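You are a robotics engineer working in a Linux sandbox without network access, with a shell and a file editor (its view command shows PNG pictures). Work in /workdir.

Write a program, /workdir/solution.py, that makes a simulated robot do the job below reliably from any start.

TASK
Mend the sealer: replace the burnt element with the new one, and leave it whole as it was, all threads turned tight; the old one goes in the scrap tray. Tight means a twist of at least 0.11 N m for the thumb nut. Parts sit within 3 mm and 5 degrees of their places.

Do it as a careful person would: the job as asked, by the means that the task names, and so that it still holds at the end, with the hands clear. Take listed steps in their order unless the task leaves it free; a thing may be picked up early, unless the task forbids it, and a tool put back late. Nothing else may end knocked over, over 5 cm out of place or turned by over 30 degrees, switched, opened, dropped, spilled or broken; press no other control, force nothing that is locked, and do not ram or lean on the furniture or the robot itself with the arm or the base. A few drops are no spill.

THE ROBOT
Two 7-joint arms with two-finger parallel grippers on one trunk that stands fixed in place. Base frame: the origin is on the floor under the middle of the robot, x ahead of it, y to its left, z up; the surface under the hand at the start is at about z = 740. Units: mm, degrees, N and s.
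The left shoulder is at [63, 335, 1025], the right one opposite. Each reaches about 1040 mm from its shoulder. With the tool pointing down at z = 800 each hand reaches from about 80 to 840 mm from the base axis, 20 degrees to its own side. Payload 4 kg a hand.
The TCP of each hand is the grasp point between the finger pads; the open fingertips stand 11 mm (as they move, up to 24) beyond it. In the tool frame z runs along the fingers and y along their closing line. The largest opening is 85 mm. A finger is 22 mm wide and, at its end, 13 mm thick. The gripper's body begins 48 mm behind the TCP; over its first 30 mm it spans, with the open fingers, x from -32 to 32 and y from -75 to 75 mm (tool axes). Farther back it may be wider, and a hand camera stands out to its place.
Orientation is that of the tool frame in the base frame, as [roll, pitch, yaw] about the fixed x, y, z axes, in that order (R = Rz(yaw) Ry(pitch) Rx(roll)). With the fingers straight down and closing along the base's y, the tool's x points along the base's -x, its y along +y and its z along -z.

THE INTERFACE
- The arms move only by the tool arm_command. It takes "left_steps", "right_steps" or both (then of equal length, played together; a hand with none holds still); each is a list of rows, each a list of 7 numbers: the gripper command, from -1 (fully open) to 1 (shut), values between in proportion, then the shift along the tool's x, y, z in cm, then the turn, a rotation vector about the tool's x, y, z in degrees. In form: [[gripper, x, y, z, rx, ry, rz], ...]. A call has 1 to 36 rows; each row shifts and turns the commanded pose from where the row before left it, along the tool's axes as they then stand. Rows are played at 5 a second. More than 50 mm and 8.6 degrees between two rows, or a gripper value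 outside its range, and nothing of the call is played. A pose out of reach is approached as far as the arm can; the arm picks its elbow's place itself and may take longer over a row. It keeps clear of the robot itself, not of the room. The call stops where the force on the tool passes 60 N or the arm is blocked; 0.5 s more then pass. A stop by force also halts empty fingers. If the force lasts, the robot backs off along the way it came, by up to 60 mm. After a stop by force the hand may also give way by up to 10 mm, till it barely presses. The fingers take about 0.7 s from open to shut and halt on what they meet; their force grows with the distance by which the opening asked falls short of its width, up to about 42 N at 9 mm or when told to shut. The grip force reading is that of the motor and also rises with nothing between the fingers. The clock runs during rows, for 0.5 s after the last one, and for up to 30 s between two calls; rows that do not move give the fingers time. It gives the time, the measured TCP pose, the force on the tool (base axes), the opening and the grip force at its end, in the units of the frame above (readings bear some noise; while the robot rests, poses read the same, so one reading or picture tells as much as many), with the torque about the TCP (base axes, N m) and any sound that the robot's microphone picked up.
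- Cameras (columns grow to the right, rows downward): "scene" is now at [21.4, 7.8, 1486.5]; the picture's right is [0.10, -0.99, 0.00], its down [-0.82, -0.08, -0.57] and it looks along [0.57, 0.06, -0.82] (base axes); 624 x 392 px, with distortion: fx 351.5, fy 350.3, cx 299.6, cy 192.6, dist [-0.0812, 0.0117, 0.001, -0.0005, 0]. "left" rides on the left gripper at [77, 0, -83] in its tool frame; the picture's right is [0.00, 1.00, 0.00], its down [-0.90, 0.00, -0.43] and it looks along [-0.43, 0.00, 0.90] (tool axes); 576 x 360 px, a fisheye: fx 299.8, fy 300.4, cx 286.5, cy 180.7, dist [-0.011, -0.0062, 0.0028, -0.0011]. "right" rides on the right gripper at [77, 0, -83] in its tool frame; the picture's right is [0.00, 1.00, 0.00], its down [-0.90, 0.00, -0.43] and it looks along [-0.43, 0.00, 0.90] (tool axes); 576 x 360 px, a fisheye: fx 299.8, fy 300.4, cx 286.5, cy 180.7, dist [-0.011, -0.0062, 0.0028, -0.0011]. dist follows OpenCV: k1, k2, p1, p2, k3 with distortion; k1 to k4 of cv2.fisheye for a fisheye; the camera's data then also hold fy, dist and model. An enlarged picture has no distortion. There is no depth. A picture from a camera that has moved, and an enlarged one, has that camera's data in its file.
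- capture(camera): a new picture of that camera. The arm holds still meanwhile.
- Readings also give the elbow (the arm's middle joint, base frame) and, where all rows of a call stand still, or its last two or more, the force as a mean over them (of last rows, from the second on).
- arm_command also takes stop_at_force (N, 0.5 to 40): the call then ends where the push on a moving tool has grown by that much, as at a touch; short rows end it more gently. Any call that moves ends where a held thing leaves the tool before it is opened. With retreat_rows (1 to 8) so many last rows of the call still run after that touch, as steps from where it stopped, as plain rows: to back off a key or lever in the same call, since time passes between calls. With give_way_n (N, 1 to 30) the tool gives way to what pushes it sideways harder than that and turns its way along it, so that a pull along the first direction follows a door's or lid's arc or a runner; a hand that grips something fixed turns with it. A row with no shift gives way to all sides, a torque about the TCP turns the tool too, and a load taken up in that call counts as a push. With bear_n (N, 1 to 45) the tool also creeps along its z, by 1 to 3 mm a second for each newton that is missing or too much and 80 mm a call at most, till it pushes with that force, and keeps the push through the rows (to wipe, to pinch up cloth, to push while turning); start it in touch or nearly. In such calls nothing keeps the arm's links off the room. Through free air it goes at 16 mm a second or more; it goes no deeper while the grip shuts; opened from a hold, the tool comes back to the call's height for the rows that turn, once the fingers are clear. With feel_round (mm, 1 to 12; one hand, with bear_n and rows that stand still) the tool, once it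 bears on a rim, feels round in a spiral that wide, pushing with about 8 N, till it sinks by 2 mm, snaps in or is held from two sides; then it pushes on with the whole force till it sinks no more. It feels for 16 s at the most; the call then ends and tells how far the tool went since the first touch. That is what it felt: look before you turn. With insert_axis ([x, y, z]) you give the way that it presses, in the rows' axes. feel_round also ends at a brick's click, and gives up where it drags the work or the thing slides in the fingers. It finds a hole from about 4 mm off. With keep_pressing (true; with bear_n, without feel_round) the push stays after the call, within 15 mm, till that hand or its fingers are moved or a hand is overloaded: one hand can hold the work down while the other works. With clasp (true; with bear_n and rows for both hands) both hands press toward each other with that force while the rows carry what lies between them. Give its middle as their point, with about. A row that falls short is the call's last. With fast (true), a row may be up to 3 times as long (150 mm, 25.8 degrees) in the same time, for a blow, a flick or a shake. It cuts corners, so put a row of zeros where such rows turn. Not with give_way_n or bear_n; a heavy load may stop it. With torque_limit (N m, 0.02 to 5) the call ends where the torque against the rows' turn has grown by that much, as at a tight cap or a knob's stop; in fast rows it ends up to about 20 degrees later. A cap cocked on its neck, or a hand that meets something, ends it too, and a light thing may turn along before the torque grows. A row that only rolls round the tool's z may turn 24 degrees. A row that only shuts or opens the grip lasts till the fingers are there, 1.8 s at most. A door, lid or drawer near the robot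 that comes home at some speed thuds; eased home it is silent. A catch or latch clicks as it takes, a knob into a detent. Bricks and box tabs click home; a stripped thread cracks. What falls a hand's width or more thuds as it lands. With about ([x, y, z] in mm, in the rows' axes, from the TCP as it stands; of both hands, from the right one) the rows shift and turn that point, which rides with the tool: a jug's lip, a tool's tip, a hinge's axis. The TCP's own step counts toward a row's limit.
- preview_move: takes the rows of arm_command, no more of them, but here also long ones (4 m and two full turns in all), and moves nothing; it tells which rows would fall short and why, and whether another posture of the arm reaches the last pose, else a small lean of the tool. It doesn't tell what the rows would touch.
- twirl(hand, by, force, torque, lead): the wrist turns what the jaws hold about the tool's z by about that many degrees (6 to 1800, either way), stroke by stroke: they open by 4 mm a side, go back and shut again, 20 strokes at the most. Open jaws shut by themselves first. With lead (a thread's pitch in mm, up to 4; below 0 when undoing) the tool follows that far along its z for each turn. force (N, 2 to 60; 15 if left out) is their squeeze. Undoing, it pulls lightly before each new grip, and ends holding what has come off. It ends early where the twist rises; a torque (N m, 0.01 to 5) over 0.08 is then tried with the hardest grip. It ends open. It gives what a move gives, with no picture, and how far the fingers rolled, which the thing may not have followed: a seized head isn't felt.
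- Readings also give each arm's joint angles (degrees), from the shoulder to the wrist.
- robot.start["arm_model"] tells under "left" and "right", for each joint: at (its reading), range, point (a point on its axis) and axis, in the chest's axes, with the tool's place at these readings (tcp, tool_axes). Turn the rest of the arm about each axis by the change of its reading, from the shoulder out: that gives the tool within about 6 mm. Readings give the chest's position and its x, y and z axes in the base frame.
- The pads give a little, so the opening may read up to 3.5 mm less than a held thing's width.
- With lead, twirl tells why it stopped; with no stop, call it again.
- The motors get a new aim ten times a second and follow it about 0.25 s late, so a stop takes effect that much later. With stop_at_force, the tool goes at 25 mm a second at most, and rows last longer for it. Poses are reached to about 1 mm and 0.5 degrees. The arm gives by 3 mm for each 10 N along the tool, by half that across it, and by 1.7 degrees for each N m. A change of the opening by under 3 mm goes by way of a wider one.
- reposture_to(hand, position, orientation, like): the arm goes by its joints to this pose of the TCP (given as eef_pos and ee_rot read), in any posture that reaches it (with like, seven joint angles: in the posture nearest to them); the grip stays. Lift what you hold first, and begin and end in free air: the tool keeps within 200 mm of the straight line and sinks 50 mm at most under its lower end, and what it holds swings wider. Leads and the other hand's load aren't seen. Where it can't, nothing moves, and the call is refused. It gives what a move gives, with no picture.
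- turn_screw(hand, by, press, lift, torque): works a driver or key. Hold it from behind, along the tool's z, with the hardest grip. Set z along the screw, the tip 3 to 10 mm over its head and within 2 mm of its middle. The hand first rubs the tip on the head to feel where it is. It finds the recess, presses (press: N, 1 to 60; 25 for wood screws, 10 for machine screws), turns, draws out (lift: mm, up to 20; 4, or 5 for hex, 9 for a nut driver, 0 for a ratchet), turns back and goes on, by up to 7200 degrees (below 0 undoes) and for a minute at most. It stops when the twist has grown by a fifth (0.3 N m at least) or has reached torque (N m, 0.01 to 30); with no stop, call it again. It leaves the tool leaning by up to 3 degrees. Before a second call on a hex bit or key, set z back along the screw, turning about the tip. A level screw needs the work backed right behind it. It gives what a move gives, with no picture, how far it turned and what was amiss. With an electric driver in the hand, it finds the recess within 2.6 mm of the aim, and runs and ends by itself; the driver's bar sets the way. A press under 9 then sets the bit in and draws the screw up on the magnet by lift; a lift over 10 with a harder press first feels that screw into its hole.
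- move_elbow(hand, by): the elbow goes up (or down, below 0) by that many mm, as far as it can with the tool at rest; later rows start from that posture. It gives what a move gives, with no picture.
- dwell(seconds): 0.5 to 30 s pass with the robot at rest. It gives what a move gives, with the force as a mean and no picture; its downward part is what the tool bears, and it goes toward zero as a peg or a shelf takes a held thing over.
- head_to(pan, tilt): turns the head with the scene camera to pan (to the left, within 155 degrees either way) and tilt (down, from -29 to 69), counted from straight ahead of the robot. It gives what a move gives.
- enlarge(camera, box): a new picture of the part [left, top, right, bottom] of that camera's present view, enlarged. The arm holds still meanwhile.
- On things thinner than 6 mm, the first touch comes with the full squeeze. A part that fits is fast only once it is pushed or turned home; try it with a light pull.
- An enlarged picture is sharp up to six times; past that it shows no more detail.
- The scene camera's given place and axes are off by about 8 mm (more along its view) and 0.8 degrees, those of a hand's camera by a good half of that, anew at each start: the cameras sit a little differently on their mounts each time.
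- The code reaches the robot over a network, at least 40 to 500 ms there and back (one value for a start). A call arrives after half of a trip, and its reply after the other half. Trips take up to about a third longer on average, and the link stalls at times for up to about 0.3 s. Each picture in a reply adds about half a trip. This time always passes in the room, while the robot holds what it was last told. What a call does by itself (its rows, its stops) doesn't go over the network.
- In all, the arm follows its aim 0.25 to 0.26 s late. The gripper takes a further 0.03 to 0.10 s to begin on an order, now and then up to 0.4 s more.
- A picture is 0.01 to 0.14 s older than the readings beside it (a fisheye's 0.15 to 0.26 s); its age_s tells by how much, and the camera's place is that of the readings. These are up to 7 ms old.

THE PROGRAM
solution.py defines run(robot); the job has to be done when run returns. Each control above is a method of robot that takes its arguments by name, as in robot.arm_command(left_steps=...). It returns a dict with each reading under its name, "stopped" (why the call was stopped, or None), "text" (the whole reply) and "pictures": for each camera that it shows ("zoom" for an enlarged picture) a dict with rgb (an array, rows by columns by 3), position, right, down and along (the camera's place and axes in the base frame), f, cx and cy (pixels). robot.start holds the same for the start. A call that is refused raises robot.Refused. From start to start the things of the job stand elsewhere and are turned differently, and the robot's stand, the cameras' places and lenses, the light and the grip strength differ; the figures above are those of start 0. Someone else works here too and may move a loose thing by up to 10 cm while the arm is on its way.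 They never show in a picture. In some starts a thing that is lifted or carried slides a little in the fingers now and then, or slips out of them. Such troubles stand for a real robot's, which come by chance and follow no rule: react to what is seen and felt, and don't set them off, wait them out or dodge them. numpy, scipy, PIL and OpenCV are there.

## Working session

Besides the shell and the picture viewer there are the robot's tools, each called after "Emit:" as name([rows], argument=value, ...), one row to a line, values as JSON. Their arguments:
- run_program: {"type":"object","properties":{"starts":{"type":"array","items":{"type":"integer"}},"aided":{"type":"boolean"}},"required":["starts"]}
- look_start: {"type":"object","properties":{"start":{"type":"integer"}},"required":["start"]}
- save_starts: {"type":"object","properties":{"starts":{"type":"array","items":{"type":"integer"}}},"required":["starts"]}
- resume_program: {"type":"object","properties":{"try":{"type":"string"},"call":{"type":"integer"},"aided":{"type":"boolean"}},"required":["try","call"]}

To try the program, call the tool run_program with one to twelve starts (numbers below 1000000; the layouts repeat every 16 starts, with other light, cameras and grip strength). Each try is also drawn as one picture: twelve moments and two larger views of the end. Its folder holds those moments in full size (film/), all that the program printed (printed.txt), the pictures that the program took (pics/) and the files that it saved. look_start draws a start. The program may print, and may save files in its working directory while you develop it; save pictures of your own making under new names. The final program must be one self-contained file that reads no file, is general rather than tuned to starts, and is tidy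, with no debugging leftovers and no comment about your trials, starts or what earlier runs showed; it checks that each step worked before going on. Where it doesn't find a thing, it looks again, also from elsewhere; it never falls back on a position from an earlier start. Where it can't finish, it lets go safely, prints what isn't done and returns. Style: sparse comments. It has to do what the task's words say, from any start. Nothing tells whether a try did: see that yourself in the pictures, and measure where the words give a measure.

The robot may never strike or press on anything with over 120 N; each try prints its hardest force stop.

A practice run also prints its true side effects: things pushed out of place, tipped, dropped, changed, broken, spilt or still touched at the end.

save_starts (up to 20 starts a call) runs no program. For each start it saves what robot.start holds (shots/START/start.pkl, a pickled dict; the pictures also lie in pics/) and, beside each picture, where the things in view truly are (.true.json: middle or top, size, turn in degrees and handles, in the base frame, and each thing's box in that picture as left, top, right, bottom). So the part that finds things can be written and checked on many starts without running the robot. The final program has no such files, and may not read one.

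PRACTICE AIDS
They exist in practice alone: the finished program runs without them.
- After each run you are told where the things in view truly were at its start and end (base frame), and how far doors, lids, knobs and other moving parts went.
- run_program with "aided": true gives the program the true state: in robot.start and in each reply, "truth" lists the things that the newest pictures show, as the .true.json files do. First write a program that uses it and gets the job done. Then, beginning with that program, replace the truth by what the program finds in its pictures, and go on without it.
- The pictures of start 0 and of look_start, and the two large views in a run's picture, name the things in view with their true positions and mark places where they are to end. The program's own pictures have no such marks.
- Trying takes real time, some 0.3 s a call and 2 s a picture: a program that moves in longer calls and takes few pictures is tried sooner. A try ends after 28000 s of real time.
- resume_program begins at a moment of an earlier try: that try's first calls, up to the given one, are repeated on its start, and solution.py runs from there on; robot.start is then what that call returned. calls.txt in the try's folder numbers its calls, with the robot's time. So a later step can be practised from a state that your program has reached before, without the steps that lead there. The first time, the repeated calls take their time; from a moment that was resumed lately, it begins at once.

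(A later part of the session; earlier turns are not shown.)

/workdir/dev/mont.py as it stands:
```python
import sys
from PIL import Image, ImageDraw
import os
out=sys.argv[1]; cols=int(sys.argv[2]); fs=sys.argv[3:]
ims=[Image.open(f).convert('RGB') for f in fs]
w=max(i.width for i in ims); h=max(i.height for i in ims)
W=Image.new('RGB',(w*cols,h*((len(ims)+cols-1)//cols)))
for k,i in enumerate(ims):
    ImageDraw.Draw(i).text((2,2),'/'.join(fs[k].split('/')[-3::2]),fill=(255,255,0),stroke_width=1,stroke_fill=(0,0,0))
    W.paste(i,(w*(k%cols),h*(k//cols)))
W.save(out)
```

```bash
cd /workdir; ls runs; cat runs/007*/printed.txt | cut -c1-330; ls runs/007*/pics/*.png
```

```text
002_start0
003_start0
004_start0
005_start0
006_start0
007_start2
007_start7
at clip t 17.6 [ 459.2 -110.5  828.5] [180.0, 0.0, -180.0] F [ 0.9 -0.5  0.1] T [0.0, 0.02, -0.04] gap 34.1 gf 0.0 j7 150.1 []
gripped t 19.1 [ 459.2 -110.2  828.6] [180.0, 0.0, -180.0] F [-0.2  1.3 -0.3] T [0.01, 0.0, -0.01] gap 16.1 gf 40.7 j7 150.1 []
pulled t 22.3 [ 459.2 -110.1  853.6] [180.0, 0.0, -180.0] F [-0.7  0.1  0. ] T [0.03, 0.0, -0.05] gap 16.1 gf 41.0 j7 149.9 ['heard: pop']
up t 23.5 [ 458.9 -110.3  884.4] [180.0, 0.0, -180.0] F [-0.2 -0.1 -0.3] T [-0.02, -0.02, 0.03] gap 16.1 gf 41.0 j7 149.7 []
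above t 25.9 [ 458.9 -110.2  846.2] [180.0, 0.0, -180.0] F [0.3 1.1 0.1] T [-0.02, -0.01, 0.03] gap 16.1 gf 41.3 j7 150.1 []
touch t 29.3 [ 459.6 -109.6  834.9] [180.0, -0.1, -180.0] F [-1.3 -0.4  0.5] T [-0.01, -0.01, -0.03] gap 16.1 gf 40.6 j7 149.9 ["stopped in row 13 (right hand): the force on the tool changed by as much as was asked; the commanded pose now lies on the row's line, as far along as the tool got"]
push t 30.7 [ 459.8 -109.8  833.7] [180.0, 0.0, -180.0] F [-1.  -0.8  0.3] T [-0.01, 0.01, -0.03] gap 16.1 gf 40.8 j7 149.9 []
push t 32.1 [ 459.7 -109.8  832.9] [180.0, 0.0, -180.0] F [-0.8  0.6  0.1] T [0.02, 0.01, 0.01] gap 16.1 gf 40.7 j7 149.9 []
push t 33.6 [ 459.7 -109.8  831.6] [180.0, 0.0, -180.0] F [ 0.2  0.3 -0.5] T [0.0, 0.0, 0.01] gap 16.1 gf 40.6 j7 149.9 []
push t 35.0 [ 459.7 -109.8  831.7] [180.0, 0.0, -180.0] F [-0.7  0.2 -0.4] T [-0.03, 0.01, -0.01] gap 16.1 gf 41.3 j7 149.9 []
push t 36.4 [ 459.5 -109.4  830.7] [-179.9, -0.1, -180.0] F [-0.3 -1.8  0.2] T [-0.03, 0.04, -0.02] gap 16.1 gf 40.6 j7 149.7 []
push t 37.8 [ 459.8 -109.7  829.9] [-179.9, -0.1, -180.0] F [-2.2 -1.7  0.8] T [-0.02, 0.07, 0.0] gap 16.1 gf 40.8 j7 149.8 []
push t 39.3 [ 459.8 -109.7  829.7] [-179.9, -0.1, -180.0] F [-3.  -1.7  2. ] T [-0.02, 0.03, -0.04] gap 16.1 gf 41.1 j7 149.9 []
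push t 40.7 [ 459.3 -110.1  828.6] [-179.9, -0.2, -180.0] F [-4.3 -2.9  2.7] T [-0.06, 0.05, 0.0] gap 16.1 gf 40.2 j7 149.8 ['heard: snap']
at nut t 55.5 [ 483.8 -164.2  836.2] [-180.0, 0.0, -89.8] F [-0.5 -0.4  0.5] T [0.06, -0.02, 0.03] gap 34.1 gf 0.1 j7 -68.1 []
 t 57.8 [ 483.7 -163.6  836.1] [-180.0, 0.0, -138.1] F [-0.6 -0.2  0. ] T [0.03, -0.01, -0.02] gap 34.1 gf 0.1 j7 -110.5 []
stroke 0 t 60.7 [ 483.9 -163.9  836.4] [179.8, 0.0, -41.6] F [ 0.3  3.5 -2.8] T [0.01, -0.01, -0.04] gap 18.9 gf 40.2 j7 -58.2 []
back t 63.4 [ 484.6 -164.   836.8] [179.9, -0.2, -138.0] F [-0.3  0.7  0.1] T [-0.03, -0.02, -0.01] gap 27.9 gf 0.1 j7 -110.6 []
stroke 1 t 66.5 [ 483.7 -164.   837. ] [179.8, -0.1, -42.1] F [ 0.9  0.6 -6.3] T [-0.11, 0.03, 0.01] gap 18.8 gf 40.3 j7 -59.3 []
back t 69.2 [ 484.1 -164.1  836.7] [179.7, -0.1, -138.0] F [-0.3 -0.4 -1. ] T [-0.01, 0.02, -0.01] gap 28.4 gf 0.1 j7 -110.3 []
stroke 2 t 72.4 [ 483.7 -164.   836.5] [179.8, 0.0, -42.0] F [ 2.1  1.  -9.1] T [0.04, -0.04, -0.01] gap 17.5 gf 40.6 j7 -59.3 []
back t 75.1 [ 484.1 -164.3  836.7] [179.9, 0.2, -138.3] F [ 0.5 -0.6 -0.3] T [-0.01, -0.03, -0.01] gap 27.4 gf 0.2 j7 -110.4 []
stroke 3 t 78.2 [ 483.7 -164.   836.8] [179.9, 0.0, -42.0] F [ 2.1  1.7 -8.4] T [-0.11, 0.03, 0.04] gap 17.8 gf 40.5 j7 -59.2 []
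back t 80.9 [ 484.8 -163.8  837.3] [179.8, -0.2, -138.2] F [-0.2 -1.4 -0.3] T [0.0, -0.01, -0.02] gap 28.4 gf 0.0 j7 -111.0 []
stroke 4 t 84.1 [ 483.4 -163.9  837.3] [-179.9, 0.1, -41.9] F [ 1.5  3.1 -5.5] T [-0.1, 0.04, 0.01] gap 17.5 gf 40.3 j7 -58.6 []
back t 86.9 [ 484.5 -163.8  837.2] [179.9, -0.2, -138.2] F [-0.5 -0.8 -0.1] T [0.04, 0.01, 0.03] gap 27.4 gf 0.0 j7 -110.7 []
stroke 5 t 90.0 [ 483.4 -163.8  837.4] [180.0, 0.1, -42.1] F [-2.6  0.5 -4.5] T [0.05, -0.04, -0.02] gap 17.5 gf 40.2 j7 -59.8 []
back t 92.7 [ 483.6 -164.2  837.4] [180.0, 0.1, -138.1] F [ 0.  -0.2  0.1] T [0.01, 0.0, -0.02] gap 27.5 gf 0.0 j7 -110.8 []
stroke 6 t 95.7 [ 484.2 -164.2  837.8] [179.9, 0.2, -41.9] F [ 1.3  0.3 -6.2] T [-0.04, -0.09, -0.02] gap 17.6 gf 40.8 j7 -58.9 []
back t 98.4 [ 484.8 -163.6  837.7] [-180.0, 0.1, -138.2] F [ 0.7 -0.7  0.3] T [0.01, -0.02, 0.02] gap 27.6 gf 0.0 j7 -110.5 []
stroke 7 t 101.5 [ 483.7 -164.   836.9] [179.8, 0.2, -41.9] F [-1.3  1.  -7.6] T [-0.06, 0.01, -0.01] gap 17.7 gf 40.7 j7 -59.3 []
back t 104.3 [ 485.4 -164.3  837.7] [180.0, 0.1, -138.3] F [-0.7  0.6 -0.9] T [-0.02, 0.04, 0.03] gap 28.2 gf 0.0 j7 -110.9 []
stroke 8 t 107.2 [ 483.6 -163.8  837.6] [179.9, 0.1, -41.8] F [-2.8  2.9 -1.8] T [-0.05, 0.01, 0.04] gap 17.4 gf 40.3 j7 -59.4 []
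more t 108.6 [ 483.6 -163.8  837.6] [179.9, 0.1, -41.8] F [ 0.5  3.6 -7.7] T [-0.06, 0.0, 0.0] gap 17.4 gf 41.0 j7 -59.4 []
back t 112.2 [ 484.2 -163.3  838.8] [179.8, -0.1, -137.9] F [ 0.5 -0.6  0.3] T [-0.05, 0.05, 0.02] gap 27.5 gf 0.1 j7 -111.0 []
stroke 9 t 115.3 [ 483.9 -164.2  837.9] [179.9, 0.0, -41.6] F [ 0.4  3.2 -4.5] T [0.02, -0.01, -0.02] gap 17.6 gf 41.3 j7 -59.5 []
back t 118.0 [ 483.5 -163.9  838.4] [180.0, 0.1, -138.2] F [-0.2 -0.5 -0.2] T [0.02, -0.02, -0.02] gap 28.6 gf 0.0 j7 -110.7 []
stroke 10 t 120.9 [ 484.4 -164.4  837.9] [179.9, -0.1, -42.3] F [ 0.6  1.  -8.2] T [-0.07, 0.0, 0.0] gap 17.4 gf 40.6 j7 -59.4 []
back t 123.6 [ 484.7 -163.6  838.2] [179.7, 0.0, -138.1] F [ 0.4 -0.2 -0.1] T [0.02, 0.01, -0.01] gap 27.6 gf 0.0 j7 -110.9 []
stroke 11 t 126.5 [ 483.5 -163.6  838.8] [-179.9, 0.2, -41.5] F [-0.3  2.4 -2.5] T [0.1, 0.0, 0.05] gap 17.7 gf 40.6 j7 -58.9 []
back t 129.3 [ 484.  -163.8  838.4] [179.8, -0.1, -138.0] F [0.2 0.5 0.3] T [0.0, 0.0, -0.01] gap 28.0 gf 0.1 j7 -111.1 []
stroke 12 t 132.3 [ 484.3 -164.3  838.2] [-180.0, 0.0, -42.0] F [ 0.7  1.4 -8.6] T [0.0, 0.0, 0.02] gap 17.6 gf 41.0 j7 -59.5 []
back t 135.0 [ 484.5 -163.9  839. ] [179.9, 0.0, -138.0] F [0.1 0.3 0.6] T [0.0, 0.06, -0.02] gap 27.6 gf 0.1 j7 -110.9 []
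stroke 13 t 137.9 [ 483.9 -163.9  838.1] [-180.0, -0.1, -41.7] F [ 1.5  2.8 -7.1] T [0.02, -0.01, -0.01] gap 17.8 gf 40.4 j7 -60.4 []
back t 140.6 [ 485.  -164.5  838.9] [179.9, 0.1, -138.1] F [ 0.9 -0.5 -1. ] T [-0.01, 0.04, 0.0] gap 28.3 gf 0.1 j7 -110.8 []
stroke 14 t 143.8 [ 484.3 -164.6  838.5] [179.9, 0.0, -42.1] F [ 0.3  2.3 -9.7] T [0.02, 0.0, -0.02] gap 17.8 gf 40.9 j7 -60.0 []
back t 146.5 [ 484.7 -163.6  839.2] [179.8, -0.1, -137.9] F [0.4 0.4 0.6] T [-0.02, 0.08, 0.0] gap 28.2 gf 0.0 j7 -111.3 []
stroke 15 t 149.6 [ 484.2 -164.1  839.2] [179.8, 0.0, -42.0] F [ 3.1  0.7 -4.7] T [-0.06, 0.03, -0.01] gap 17.4 gf 40.8 j7 -59.7 []
back t 152.3 [ 484.1 -164.1  838.7] [-179.8, -0.1, -138.2] F [-0.2 -0.2  0.5] T [-0.01, 0.0, -0.01] gap 28.3 gf 0.1 j7 -111.4 []
stroke 16 t 155.2 [ 484.1 -164.2  839.6] [179.8, -0.1, -42.0] F [ 0.9 -1.8 -4.8] T [-0.02, -0.02, 0.02] gap 17.5 gf 40.9 j7 -59.7 []
back t 157.9 [ 484.9 -163.4  839.7] [180.0, 0.2, -138.2] F [ 0.9  0.6 -1.3] T [0.03, 0.02, -0.01] gap 27.5 gf 0.0 j7 -111.1 []
stroke 17 t 161.0 [ 483.7 -163.8  839.5] [179.9, 0.1, -42.0] F [-2.   0.1 -4.6] T [-0.01, -0.01, 0.05] gap 17.5 gf 40.4 j7 -60.3 []
back t 163.7 [ 484.6 -163.8  840.3] [-179.8, -0.1, -138.2] F [-0.1  0.1 -0.5] T [0.03, 0.01, 0.01] gap 27.6 gf 0.1 j7 -111.8 []
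stroke 18 t 166.8 [ 483.6 -163.7  840.2] [-179.9, 0.1, -41.7] F [-1.8  3.3 -4. ] T [0.11, -0.05, 0.04] gap 17.8 gf 40.6 j7 -59.6 []
back t 169.5 [ 484.6 -163.6  840. ] [179.7, 0.0, -138.2] F [-0.5 -0.4  0.2] T [0.01, 0.01, 0.03] gap 27.6 gf 0.0 j7 -111.5 []
stroke 19 t 172.4 [ 483.7 -163.9  840.1] [179.9, 0.1, -42.0] F [ 0.8  0.5 -5.7] T [-0.01, -0.03, 0.0] gap 17.7 gf 40.7 j7 -60.4 []
back t 175.2 [ 484.5 -163.9  839.6] [180.0, -0.1, -138.0] F [-0.5 -0.2  0. ] T [0.01, -0.02, 0.04] gap 27.8 gf 0.0 j7 -111.6 []
stroke 20 t 178.1 [ 484.1 -164.   839.4] [179.9, 0.1, -41.7] F [-1.8  1.4 -6.5] T [0.03, -0.03, 0.03] gap 17.5 gf 40.2 j7 -59.4 []
back t 180.8 [ 483.8 -164.8  840. ] [179.9, 0.0, -138.0] F [ 0.2 -0.2 -1.1] T [0.05, 0.03, 0.0] gap 28.3 gf 0.0 j7 -111.3 []
stroke 21 t 183.9 [ 484.6 -164.6  839.9] [179.9, 0.0, -41.7] F [ 2.7  1.4 -6. ] T [-0.07, -0.1, 0.0] gap 17.3 gf 41.5 j7 -60.4 []
back t 186.6 [ 484.4 -164.3  839.5] [-179.9, 0.1, -138.3] F [ 0.  -0.1  0.6] T [0.03, -0.02, 0.02] gap 28.2 gf 0.1 j7 -111.4 []
stroke 22 t 189.7 [ 484.1 -164.2  839.5] [179.8, -0.1, -42.0] F [ 0.5  0.6 -8.1] T [0.04, -0.09, 0.01] gap 17.6 gf 40.9 j7 -60.4 []
back t 192.4 [ 484.4 -164.1  840.7] [-180.0, 0.1, -138.4] F [-0.1 -0.5  0.1] T [-0.01, -0.01, 0.02] gap 28.3 gf 0.0 j7 -111.8 []
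stroke 23 t 195.5 [ 484.3 -164.7  842.9] [-179.9, 0.2, -42.1] F [-0.3  0.1 -0.4] T [0.02, -0.05, 0.0] gap 17.7 gf 40.6 j7 -60.3 []
more t 197.2 [ 483.8 -164.7  845.2] [-179.9, 0.2, -42.1] F [-0.7  0.4 -0.1] T [0.01, 0.0, 0.0] gap 17.7 gf 40.9 j7 -60.3 []
 t 199.0 [ 485.  -165.2  870.9] [-179.9, 0.2, -42.1] F [-0.7  0.6  0.2] T [-0.02, 0.01, 0.0] gap 17.7 gf 40.7 j7 -60.4 []
above t 203.8 [ 483.8 -164.3  850.4] [-180.0, -0.2, -90.2] F [-0.3  0.7 -0.4] T [0.0, 0.03, 0.01] gap 17.7 gf 40.3 j7 -100.4 []
touch t 206.4 [ 484.6 -162.3  843.4] [-180.0, -0.2, -90.2] F [ 0.1 -1.2  0.1] T [-0.05, 0.01, -0.04] gap 17.7 gf 40.6 j7 -100.4 ["stopped in row 10 (right hand): the force on the tool changed by as much as was asked; the commanded pose now lies on the row's line, as far along as the tool got"]
feel t 213.7 [ 484.1 -163.5  840.2] [179.5, -0.4, -90.5] F [-0.6 -0.8  0.3] T [-0.03, 0.08, 0.02] gap 17.7 gf 40.5 j7 -100.5 ['the right tool went since the first touch: [-0.6, -0.9, -3.0]', 'stopped in row 5 (right hand): it sank and bears again, or is held from two sides; the commanded pose is now the measured one']
turn t 215.7 [ 484.6 -163.7  840.1] [179.8, -0.6, -138.5] F [ 0.1 -2.9  0.1] T [0.01, 0.0, -0.01] gap 17.7 gf 40.5 j7 -138.8 []
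pull t 217.2 [ 484.6 -163.7  840.1] [179.9, -0.6, -138.4] F [ 1.4 -2.2 -7.3] T [0.03, -0.04, 0.0] gap 17.7 gf 40.3 j7 -138.8 []
back t 218.6 [ 484.5 -163.7  840.1] [179.9, -0.6, -138.4] F [ 1.7 -3.2 -1.1] T [-0.02, 0.0, -0.02] gap 17.7 gf 40.7 j7 -138.8 []
twirl t 231.6 [ 484.  -164.1  839.8] [179.9, -0.4, -158.4] F [ 0.1 -0.3  0.3] T [-0.02, 0.0, -0.01] gap 27.2 gf 0.1 j7 -151.2 ['fingers rolled: 80.0', 'strokes: 2']
twirl t 244.8 [ 483.9 -164.2  839.4] [179.9, -0.4, -178.2] F [0.9 0.2 0.4] T [-0.01, 0.04, -0.01] gap 28.7 gf 0.0 j7 -167.1 ['fingers rolled: 80.0', 'strokes: 2']
twirl t 264.6 [ 484.3 -163.9  839.4] [179.7, -0.2, -138.5] F [ 0.1 -0.3  0.5] T [-0.01, -0.01, -0.01] gap 28.7 gf 0.0 j7 -134.2 ['fingers rolled: 80.0', 'strokes: 2']
twirl t 335.3 [ 483.1 -164.3  837. ] [179.5, 0.4, 171.2] F [-0.1 -0.1  0.2] T [-0.03, 0.01, -0.02] gap 28.7 gf 0.1 j7 -173.3 ['fingers rolled: 950.0', 'strokes: 6']
twirl t 404.8 [ 483.8 -164.   835.3] [-179.8, 1.2, 171.3] F [0.8 0.3 1.8] T [0.02, 0.03, -0.01] gap 26.3 gf 0.4 j7 -172.9 ['fingers rolled: 900.0', 'strokes: 6']
twirl t 428.8 [ 483.3 -163.9  835.1] [180.0, -0.6, -18.4] F [0.8 0.4 0.8] T [0.02, 0.0, -0.03] gap 27.3 gf 0.1 j7 -35.5 ['fingers rolled: 55.0', 'strokes: 2', 'stopped: the twist at the wrist rose to the torque asked for']
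t: 428.8
left_eef_pos: [301.9, 400.6, 1149.8]
left_ee_rot: [-180.0, 0.0, -180.0]
left_force: [-0.3, 0.4, -0.3]
left_mean force: [-0.07, -0.1, -0.1]
left_wrist_torque: [-0.05, 0.0, -0.01]
left_finger_gap: 85.2
left_grip_force: 0.0
left_joint angles: [-91.1, 33.2, -123.2, 93.8, 28.2, 104.1, 150.5]
left_elbow: [42.1, 557.5, 1377.7]
right_eef_pos: [483.3, -163.9, 835.1]
right_ee_rot: [180.0, -0.6, -18.4]
right_force: [0.8, 0.4, 0.8]
right_mean force: [-0.05, -0.21, 0.42]
right_wrist_torque: [0.02, 0.0, -0.03]
right_finger_gap: 27.3
right_grip_force: 0.1
right_joint angles: [25.8, 34.1, 6.4, 102.6, -4.7, 43.1, -35.5]
right_elbow: [272.5, -230.5, 1373.9]
chest position: [0.1, -0.1, 1024.8]
chest axes: [[1.0, 0.0, 0.0], [0.0, 1.0, 0.0], [0.0, 0.0, 1.0]]
head pan, tilt: [-7.1, 59.6]
fingers rolled: 55.0
strokes: 2
stopped: the twist at the wrist rose to the torque asked for
at clip t 12.5 [ 609.  -109.9  829.3] [-180.0, 0.0, -180.0] F [ 0.2  0.4 -0.3] T [-0.01, -0.02, -0.04] gap 34.3 gf 0.0 j7 158.7 []
gripped t 14.0 [ 609.  -110.2  829.3] [-180.0, 0.0, -180.0] F [ 0.4 -0.9  1.7] T [-0.02, 0.02, 0.01] gap 16.4 gf 37.3 j7 158.7 []
pulled t 17.3 [ 608.9 -109.1  853.7] [-180.0, 0.0, -180.0] F [ 0.2  0.6 -0.1] T [0.03, 0.0, 0.01] gap 16.4 gf 36.1 j7 158.4 ['heard: pop']
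up t 18.5 [ 608.5 -109.4  883. ] [-180.0, -0.1, 179.9] F [-0.6  1.7 -0.2] T [0.03, -0.05, 0.0] gap 16.4 gf 36.7 j7 158.2 []
above t 21.3 [ 608.8 -110.2  847. ] [-180.0, 0.0, -180.0] F [1.1 1.1 0.7] T [-0.01, -0.03, -0.01] gap 16.4 gf 36.5 j7 158.9 []
touch t 26.2 [ 609.1 -110.   829.3] [-180.0, -0.1, -180.0] F [ 0.1  1.4 -2.2] T [0.01, 0.01, 0.02] gap 16.4 gf 36.9 j7 158.8 ['heard: snap', "stopped in row 21 (right hand): the force on the tool changed by as much as was asked; the commanded pose now lies on the row's line, as far along as the tool got"]
push t 27.7 [ 609.1 -110.1  829.3] [179.9, -0.1, -180.0] F [-0.6  1.7 -2.3] T [0.03, 0.04, 0.0] gap 16.4 gf 36.9 j7 158.8 []
push t 29.2 [ 609.1 -110.   829.2] [-180.0, 0.0, -180.0] F [-1.4  0.2  2.3] T [0.01, 0.03, 0.0] gap 16.4 gf 36.7 j7 158.7 []
push t 30.7 [ 609.1 -110.   829.2] [-180.0, 0.0, -180.0] F [-1.8  0.1  2.3] T [-0.05, 0.04, 0.0] gap 16.4 gf 36.8 j7 158.7 []
push t 32.3 [ 609.1 -110.1  829.2] [179.9, -0.1, -180.0] F [-3.3  1.   4.1] T [0.03, 0.06, -0.01] gap 16.4 gf 37.0 j7 158.8 []
push t 33.8 [ 609.1 -110.1  829.2] [179.9, -0.1, -180.0] F [-3.2 -0.1  5.7] T [0.04, 0.05, 0.0] gap 16.4 gf 37.3 j7 158.8 []
push t 35.3 [ 609.1 -110.1  829.2] [179.9, -0.1, -180.0] F [-5.  -0.4  9.1] T [-0.02, 0.11, -0.02] gap 16.4 gf 36.2 j7 158.8 []
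push t 36.8 [ 609.1 -110.1  829.2] [179.9, -0.1, -180.0] F [-6.  -0.1 10.5] T [0.02, 0.11, -0.02] gap 16.4 gf 36.7 j7 158.8 []
push t 38.3 [ 609.1 -110.1  829.2] [179.9, -0.1, -180.0] F [-4.9 -0.7 10.5] T [0.02, 0.12, 0.0] gap 16.4 gf 36.7 j7 158.8 []
at nut t 53.4 [ 634.1 -163.9  837.1] [180.0, -0.2, -89.9] F [-0.3  0.4 -0.5] T [-0.01, 0.0, -0.02] gap 33.9 gf 0.1 j7 -75.4 []
 t 55.5 [ 634.7 -164.5  836.9] [-179.8, -0.2, -137.9] F [ 0.2 -0.5  0.3] T [-0.04, 0.0, 0.01] gap 33.9 gf 0.0 j7 -120.2 []
stroke 0 t 58.8 [ 633.9 -164.   837.8] [179.7, 0.1, -41.7] F [-3.4  1.  -3.1] T [-0.09, 0.09, 0.01] gap 18.6 gf 36.9 j7 -56.5 []
back t 61.7 [ 634.6 -164.5  837.2] [179.8, -0.2, -138.1] F [-0.7  0.1  0.4] T [0.01, -0.01, 0.0] gap 27.8 gf 0.1 j7 -120.5 []
stroke 1 t 64.8 [ 634.  -164.   837.4] [179.9, -0.1, -41.6] F [ 0.8  3.3 -3.4] T [-0.06, -0.02, -0.01] gap 18.8 gf 36.7 j7 -56.2 []
back t 67.6 [ 634.6 -164.6  837.6] [-179.9, -0.2, -137.9] F [0.4 0.8 0.2] T [-0.02, -0.01, 0.02] gap 27.6 gf 0.1 j7 -120.3 []
stroke 2 t 70.9 [ 634.3 -164.4  837.7] [-180.0, 0.0, -41.6] F [-0.6  2.8 -3.1] T [-0.07, 0.0, 0.02] gap 18.0 gf 37.0 j7 -56.5 []
back t 73.8 [ 634.4 -164.3  837.7] [179.9, -0.1, -138.0] F [ 0.9 -0.8 -0.8] T [-0.02, 0.02, 0.01] gap 27.4 gf 0.1 j7 -120.2 []
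stroke 3 t 77.1 [ 634.3 -164.4  837.5] [179.8, -0.1, -41.8] F [-2.4 -0.2 -6.5] T [0.06, -0.03, -0.03] gap 17.2 gf 36.7 j7 -56.6 []
back t 79.9 [ 635.1 -164.6  837.7] [179.9, -0.1, -138.0] F [ 0.8  0.1 -0.1] T [0.02, 0.03, 0.03] gap 27.6 gf 0.0 j7 -120.4 []
stroke 4 t 83.0 [ 633.8 -163.6  837.7] [179.7, 0.3, -41.6] F [-1.6  1.9 -2.2] T [-0.03, 0.06, -0.02] gap 17.4 gf 36.5 j7 -56.9 []
more t 84.5 [ 633.8 -163.7  837.7] [179.8, 0.4, -41.7] F [-1.   2.9 -6.7] T [0.03, 0.01, 0.02] gap 17.4 gf 36.4 j7 -56.9 []
back t 88.3 [ 634.2 -164.5  837.9] [179.9, -0.3, -138.1] F [ 1.  -0.3 -0.8] T [0.0, -0.03, -0.01] gap 27.4 gf 0.1 j7 -120.6 []
stroke 5 t 91.4 [ 633.8 -164.2  838.1] [179.8, 0.1, -41.5] F [-2.4  1.7 -0.7] T [-0.01, 0.07, -0.01] gap 17.7 gf 37.0 j7 -56.5 []
more t 92.9 [ 633.8 -164.2  838.1] [179.9, 0.2, -41.5] F [-0.7  2.7 -5.1] T [0.07, 0.04, 0.02] gap 17.7 gf 36.6 j7 -56.5 []
back t 96.7 [ 634.7 -164.6  838.1] [179.8, -0.2, -137.9] F [-0.7  0.2  0.3] T [-0.02, -0.02, -0.01] gap 27.2 gf 0.0 j7 -120.6 []
stroke 6 t 99.9 [ 633.5 -164.1  838.2] [180.0, 0.1, -41.6] F [-2.5  2.1 -2.5] T [0.07, -0.01, 0.03] gap 17.4 gf 36.4 j7 -57.0 []
back t 103.0 [ 634.7 -164.7  837.8] [180.0, -0.1, -138.0] F [-0.1 -0.2  0.6] T [0.0, -0.03, 0.02] gap 27.5 gf 0.2 j7 -120.6 []
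stroke 7 t 106.2 [ 633.8 -163.7  838.1] [179.8, 0.1, -41.6] F [-1.9  2.8 -1.7] T [0.01, 0.12, 0.05] gap 17.4 gf 36.9 j7 -56.9 []
more t 107.7 [ 633.8 -163.7  838.1] [179.9, 0.1, -41.6] F [ 0.8  2.8 -7.1] T [0.0, 0.04, 0.02] gap 17.4 gf 37.4 j7 -56.9 []
back t 111.5 [ 635.1 -163.8  839. ] [179.9, -0.1, -138.0] F [-0.4  0.1  0.6] T [-0.01, -0.01, 0.03] gap 27.7 gf 0.0 j7 -120.6 []
stroke 8 t 114.8 [ 633.4 -163.7  838.8] [179.9, 0.1, -41.6] F [-2.1  1.6 -2.5] T [0.04, 0.05, 0.03] gap 17.7 gf 36.7 j7 -57.6 []
back t 117.7 [ 634.9 -164.3  838.4] [-179.7, -0.1, -137.9] F [ 0.5 -0.2 -0.6] T [-0.03, -0.04, 0.01] gap 27.7 gf 0.1 j7 -120.9 []
stroke 9 t 121.0 [ 633.5 -163.7  838.6] [179.9, 0.3, -41.5] F [-1.2  2.8 -3.8] T [-0.01, 0.12, 0.0] gap 17.5 gf 36.7 j7 -56.7 []
back t 123.8 [ 634.2 -164.1  839.6] [-179.9, 0.2, -138.0] F [ 0.2 -0.5  0.4] T [0.0, 0.0, 0.0] gap 27.6 gf 0.2 j7 -120.5 []
stroke 10 t 126.9 [ 633.8 -163.9  839.8] [179.8, 0.2, -41.7] F [-1.5  1.5  0.3] T [0.06, -0.01, -0.04] gap 17.6 gf 36.8 j7 -57.4 []
more t 128.4 [ 633.8 -163.9  839.8] [179.8, 0.3, -41.7] F [-0.6  2.  -6. ] T [0.05, -0.01, 0.02] gap 17.6 gf 36.6 j7 -57.4 []
back t 132.2 [ 635.1 -163.6  839.1] [179.8, -0.2, -138.1] F [-0.6 -0.3  0.2] T [-0.02, 0.02, -0.01] gap 27.6 gf 0.0 j7 -121.0 []
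stroke 11 t 135.5 [ 633.9 -163.9  839.2] [179.9, 0.1, -41.3] F [-2.3  2.4 -4.5] T [0.04, -0.05, 0.01] gap 17.7 gf 36.6 j7 -57.2 []
back t 138.4 [ 634.1 -164.4  839.6] [180.0, 0.1, -137.9] F [0.1 0.1 0.4] T [0.04, 0.01, -0.02] gap 27.5 gf 0.1 j7 -120.5 []
stroke 12 t 141.4 [ 633.8 -164.1  839.6] [179.8, 0.0, -42.0] F [ 1.   0.9 -5.2] T [0.07, 0.0, 0.04] gap 17.5 gf 37.3 j7 -57.7 []
back t 144.3 [ 634.3 -164.1  839.3] [179.8, -0.2, -138.0] F [-1.4  0.4 -0.1] T [0.01, 0.02, 0.02] gap 27.6 gf 0.0 j7 -120.9 []
stroke 13 t 147.4 [ 633.8 -163.9  839.6] [179.9, 0.0, -41.4] F [-2.8  1.3 -2.4] T [0.1, -0.02, 0.05] gap 17.8 gf 36.7 j7 -57.0 []
more t 148.9 [ 633.8 -163.9  839.6] [179.8, 0.0, -41.5] F [ 0.6  2.7 -8.6] T [0.05, -0.12, -0.01] gap 17.8 gf 36.4 j7 -57.1 []
back t 152.7 [ 634.5 -164.6  839.7] [180.0, 0.0, -137.9] F [-0.2 -0.3 -0.3] T [0.01, -0.02, 0.02] gap 27.4 gf 0.0 j7 -120.8 []
stroke 14 t 155.9 [ 634.1 -164.1  840. ] [-180.0, 0.2, -41.4] F [-2.1  2.  -2.6] T [0.03, 0.0, -0.02] gap 17.5 gf 36.8 j7 -57.3 []
back t 158.8 [ 634.9 -164.9  840. ] [179.9, -0.2, -138.0] F [ 0.3  0.4 -0.8] T [0.01, 0.06, 0.01] gap 27.4 gf 0.1 j7 -120.8 []
stroke 15 t 161.9 [ 633.9 -163.8  840.3] [180.0, 0.0, -41.5] F [-2.3  0.8 -2.8] T [0.0, 0.0, 0.0] gap 17.4 gf 37.2 j7 -57.4 []
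back t 164.8 [ 634.6 -164.9  840.1] [179.9, 0.0, -137.9] F [-0.1  0.   0.1] T [-0.02, 0.01, 0.01] gap 27.7 gf 0.0 j7 -121.0 []
stroke 16 t 167.8 [ 634.  -164.2  841. ] [179.9, 0.2, -41.6] F [-3.8  1.8 -2.6] T [0.03, 0.01, 0.02] gap 17.6 gf 36.9 j7 -57.9 []
back t 170.7 [ 634.5 -164.6  840.2] [179.8, -0.2, -138.0] F [ 0.  -0.4 -0.9] T [-0.03, -0.04, 0.03] gap 27.7 gf 0.0 j7 -121.4 []
stroke 17 t 173.8 [ 634.1 -164.2  840.6] [179.9, 0.2, -41.7] F [-2.5  0.3 -3.6] T [0.02, -0.06, 0.01] gap 17.6 gf 37.1 j7 -57.7 []
back t 176.6 [ 634.8 -164.4  839.9] [-179.8, 0.0, -137.9] F [-0.6  0.  -1.1] T [-0.02, 0.0, -0.01] gap 27.3 gf 0.1 j7 -121.0 []
stroke 18 t 179.9 [ 633.6 -163.5  841.4] [179.8, 0.3, -41.8] F [-3.7  2.4 -1.3] T [-0.03, 0.04, -0.01] gap 17.6 gf 36.5 j7 -57.7 []
more t 181.4 [ 633.6 -163.5  841.4] [179.9, 0.3, -41.8] F [-4.   2.5 -3.1] T [0.09, -0.07, -0.01] gap 17.6 gf 37.3 j7 -57.6 []
back t 185.2 [ 634.6 -164.6  840.9] [180.0, 0.2, -137.9] F [ 0.3 -0.1  0.1] T [0.03, 0.03, -0.02] gap 27.5 gf 0.0 j7 -121.1 []
stroke 19 t 188.2 [ 634.1 -164.3  840.9] [180.0, 0.2, -41.3] F [-1.7  2.4 -3. ] T [0.01, 0.08, -0.01] gap 17.6 gf 36.7 j7 -57.5 []
back t 191.1 [ 634.7 -164.4  840.4] [179.8, -0.2, -138.2] F [-0.1  0.1 -0.6] T [-0.01, -0.01, 0.03] gap 27.8 gf 0.0 j7 -121.3 []
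stroke 20 t 194.2 [ 633.9 -163.9  840.6] [179.9, 0.2, -41.5] F [-2.1  2.  -2.7] T [0.04, 0.05, -0.01] gap 17.6 gf 37.3 j7 -57.8 []
back t 197.0 [ 634.7 -164.9  840.9] [179.9, -0.2, -138.0] F [ 0.7 -1.  -0.3] T [0.01, -0.02, -0.01] gap 27.7 gf 0.0 j7 -121.3 []
stroke 21 t 200.3 [ 633.9 -164.1  841.1] [179.9, -0.1, -41.6] F [-0.1  2.9 -2.6] T [0.04, 0.02, 0.01] gap 17.9 gf 36.7 j7 -58.3 []
back t 203.3 [ 635.2 -165.4  841.1] [179.9, -0.1, -138.1] F [-0.2  0.3 -0.2] T [0.02, 0.02, 0.02] gap 27.7 gf 0.0 j7 -121.5 []
stroke 22 t 206.4 [ 633.8 -164.1  841.7] [180.0, 0.1, -41.5] F [-0.4  3.6 -3.3] T [0.01, 0.07, 0.05] gap 17.6 gf 37.2 j7 -57.9 []
back t 209.2 [ 635.5 -164.2  841.6] [179.9, -0.3, -138.1] F [0.  0.7 0.1] T [-0.01, 0.02, 0.03] gap 27.5 gf 0.1 j7 -121.8 []
stroke 23 t 212.5 [ 634.  -163.9  843.5] [179.7, 0.1, -41.6] F [-2.6  2.  -1. ] T [0.03, 0.08, 0.0] gap 17.5 gf 36.9 j7 -58.8 []
more t 214.0 [ 634.9 -166.1  846.2] [179.7, 0.0, -42.0] F [-0.3  0.  -0.7] T [0.0, 0.01, 0.02] gap 17.5 gf 36.4 j7 -59.0 []
 t 216.0 [ 635.3 -165.4  871.2] [179.8, 0.0, -42.1] F [-0.6 -0.4  0.9] T [0.01, -0.02, 0.02] gap 17.5 gf 36.4 j7 -58.9 []
above t 229.6 [ 633.4 -164.4  850. ] [179.8, 0.3, -89.8] F [0.3 0.1 1. ] T [-0.01, 0.01, -0.03] gap 17.5 gf 36.8 j7 -100.0 []
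touch t 232.5 [ 634.  -163.6  842.2] [179.9, 0.2, -89.8] F [-0.2 -0.8  0.6] T [-0.05, -0.11, 0.03] gap 17.5 gf 36.8 j7 -100.0 ["stopped in row 11 (right hand): the force on the tool changed by as much as was asked; the commanded pose now lies on the row's line, as far along as the tool got"]
feel t 243.4 [ 633.7 -163.5  841.7] [-179.4, 0.0, -91.3] F [ 1.1 -1.3  0.3] T [-0.05, -0.04, 0.0] gap 17.5 gf 36.4 j7 -101.3 ['the right tool went since the first touch: [-0.2, 0.1, -0.7]', 'stopped in row 5 (right hand): it sank and bears again, or is held from two sides; the commanded pose is now the measured one']
turn t 245.5 [ 634.2 -163.7  841.6] [-179.5, 0.4, -139.6] F [ 1.8 -1.2  0.7] T [0.06, 0.01, 0.01] gap 17.5 gf 37.0 j7 -142.9 []
pull t 247.0 [ 634.2 -163.7  841.6] [-179.5, 0.4, -139.6] F [ 4.4  0.6 -6. ] T [0.03, -0.07, -0.02] gap 17.5 gf 36.7 j7 -142.9 []
back t 248.5 [ 634.2 -163.7  841.6] [-179.5, 0.3, -139.2] F [-0.5 -0.9  0. ] T [0.0, 0.01, -0.03] gap 17.5 gf 36.7 j7 -142.5 []
twirl t 261.4 [ 634.4 -163.6  841.8] [-179.5, 0.5, -159.4] F [-0.1 -0.1  0.8] T [0.01, -0.03, 0.0] gap 27.6 gf 0.0 j7 -159.7 ['fingers rolled: 80.0', 'strokes: 2']
twirl t 281.1 [ 633.8 -164.2  841.8] [-179.3, -0.2, -119.4] F [-0.6  0.3  0.9] T [-0.02, 0.02, 0.0] gap 29.0 gf 0.1 j7 -124.3 ['fingers rolled: 80.0', 'strokes: 2']
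twirl t 294.9 [ 633.8 -163.9  841.5] [-179.1, 0.0, -139.4] F [-0.3 -0.6  0. ] T [0.01, 0.03, 0.0] gap 27.7 gf 0.1 j7 -141.4 ['fingers rolled: 80.0', 'strokes: 2']
twirl t 365.1 [ 634.1 -163.9  839.5] [-179.3, 0.0, -170.1] F [ 0.1 -0.2 -0.9] T [0.02, 0.0, -0.01] gap 28.7 gf 0.1 j7 -165.6 ['fingers rolled: 930.0', 'strokes: 6']
twirl t 434.4 [ 634.4 -164.   837.8] [-179.8, -0.4, -170.4] F [ 0.7  0.2 -0.4] T [-0.01, -0.02, 0.03] gap 27.6 gf 0.0 j7 -165.1 ['fingers rolled: 900.0', 'strokes: 6']
twirl t 456.6 [ 634.1 -163.9  837.9] [179.6, -0.2, -68.6] F [0.1 0.  0.3] T [0.0, -0.01, 0.0] gap 27.6 gf 0.1 j7 -75.8 ['fingers rolled: 71.0', 'strokes: 3', 'stopped: the twist at the wrist rose to the torque asked for']
t: 456.6
left_eef_pos: [300.4, 399.7, 1149.6]
left_ee_rot: [180.0, 0.0, 179.9]
left_force: [0.3, -0.2, -0.8]
left_mean force: [0.18, -0.05, 0.12]
left_wrist_torque: [-0.02, 0.0, 0.01]
left_finger_gap: 85.2
left_grip_force: 0.1
left_joint angles: [51.5, -17.6, 47.1, 96.5, 12.9, 95.6, 175.5]
left_elbow: [-10.1, 430.0, 1428.4]
right_eef_pos: [634.1, -163.9, 837.9]
right_ee_rot: [179.6, -0.2, -68.6]
right_force: [0.1, 0.0, 0.3]
right_mean force: [-0.07, 0.14, 0.27]
right_wrist_torque: [0.0, -0.01, 0.0]
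right_finger_gap: 27.6
right_grip_force: 0.1
right_joint angles: [24.0, 50.4, 16.2, 68.5, -13.6, 63.3, -75.8]
right_elbow: [361.0, -200.6, 1295.2]
chest position: [0.1, 0.2, 1024.7]
chest axes: [[1.0, 0.0, 0.0], [0.0, 1.0, 0.0], [0.0, 0.0, 1.0]]
head pan, tilt: [-0.8, 52.0]
fingers rolled: 71.0
strokes: 3
stopped: the twist at the wrist rose to the torque asked for
runs/007_start2/pics/000_left.png
runs/007_start2/pics/000_right.png
runs/007_start2/pics/000_scene.png
runs/007_start2/pics/019_zoom.png
runs/007_start2/pics/021_right.png
runs/007_start2/pics/022_zoom.png
runs/007_start2/pics/115_zoom.png
runs/007_start2/pics/117_zoom.png
runs/007_start2/pics/119_right.png
runs/007_start2/pics/120_zoom.png
runs/007_start2/pics/121_scene.png
runs/007_start2/pics/122_zoom.png
runs/007_start2/pics/143_zoom.png
runs/007_start7/pics/000_left.png
runs/007_start7/pics/000_right.png
runs/007_start7/pics/000_scene.png
runs/007_start7/pics/011_zoom.png
runs/007_start7/pics/013_right.png
runs/007_start7/pics/014_zoom.png
runs/007_start7/pics/120_zoom.png
runs/007_start7/pics/123_zoom.png
runs/007_start7/pics/125_right.png
runs/007_start7/pics/126_zoom.png
runs/007_start7/pics/127_scene.png
runs/007_start7/pics/128_zoom.png
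runs/007_start7/pics/155_zoom.png
```

```bash
cd /workdir; P=runs/007_start2/pics; Q=runs/007_start7/pics; python3 dev/mont.py /tmp/a.png 4 $P/{022,117,120,122}_zoom.png $Q/{014,123,126,155}_zoom.png; python3 -c "
from PIL import Image
i=Image.open('/tmp/a.png'); i.resize((i.width*3//4,i.height*3//4),Image.LANCZOS).save('/tmp/a.png')"; ls -la --time-style=full-iso runs/007*/printed.txt runs/007*/pics/000_left.png
```

```text
-rw-r--r-- 1 agent agent 264644 1970-01-01 00:00:00.000000000 +0000 runs/007_start2/pics/000_left.png
-rw-r--r-- 1 agent agent  11691 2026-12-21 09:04:33.133204608 +0000 runs/007_start2/printed.txt
-rw-r--r-- 1 agent agent 266603 1970-01-01 00:00:00.000000000 +0000 runs/007_start7/pics/000_left.png
-rw-r--r-- 1 agent agent  12305 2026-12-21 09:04:45.851597582 +0000 runs/007_start7/printed.txt
```

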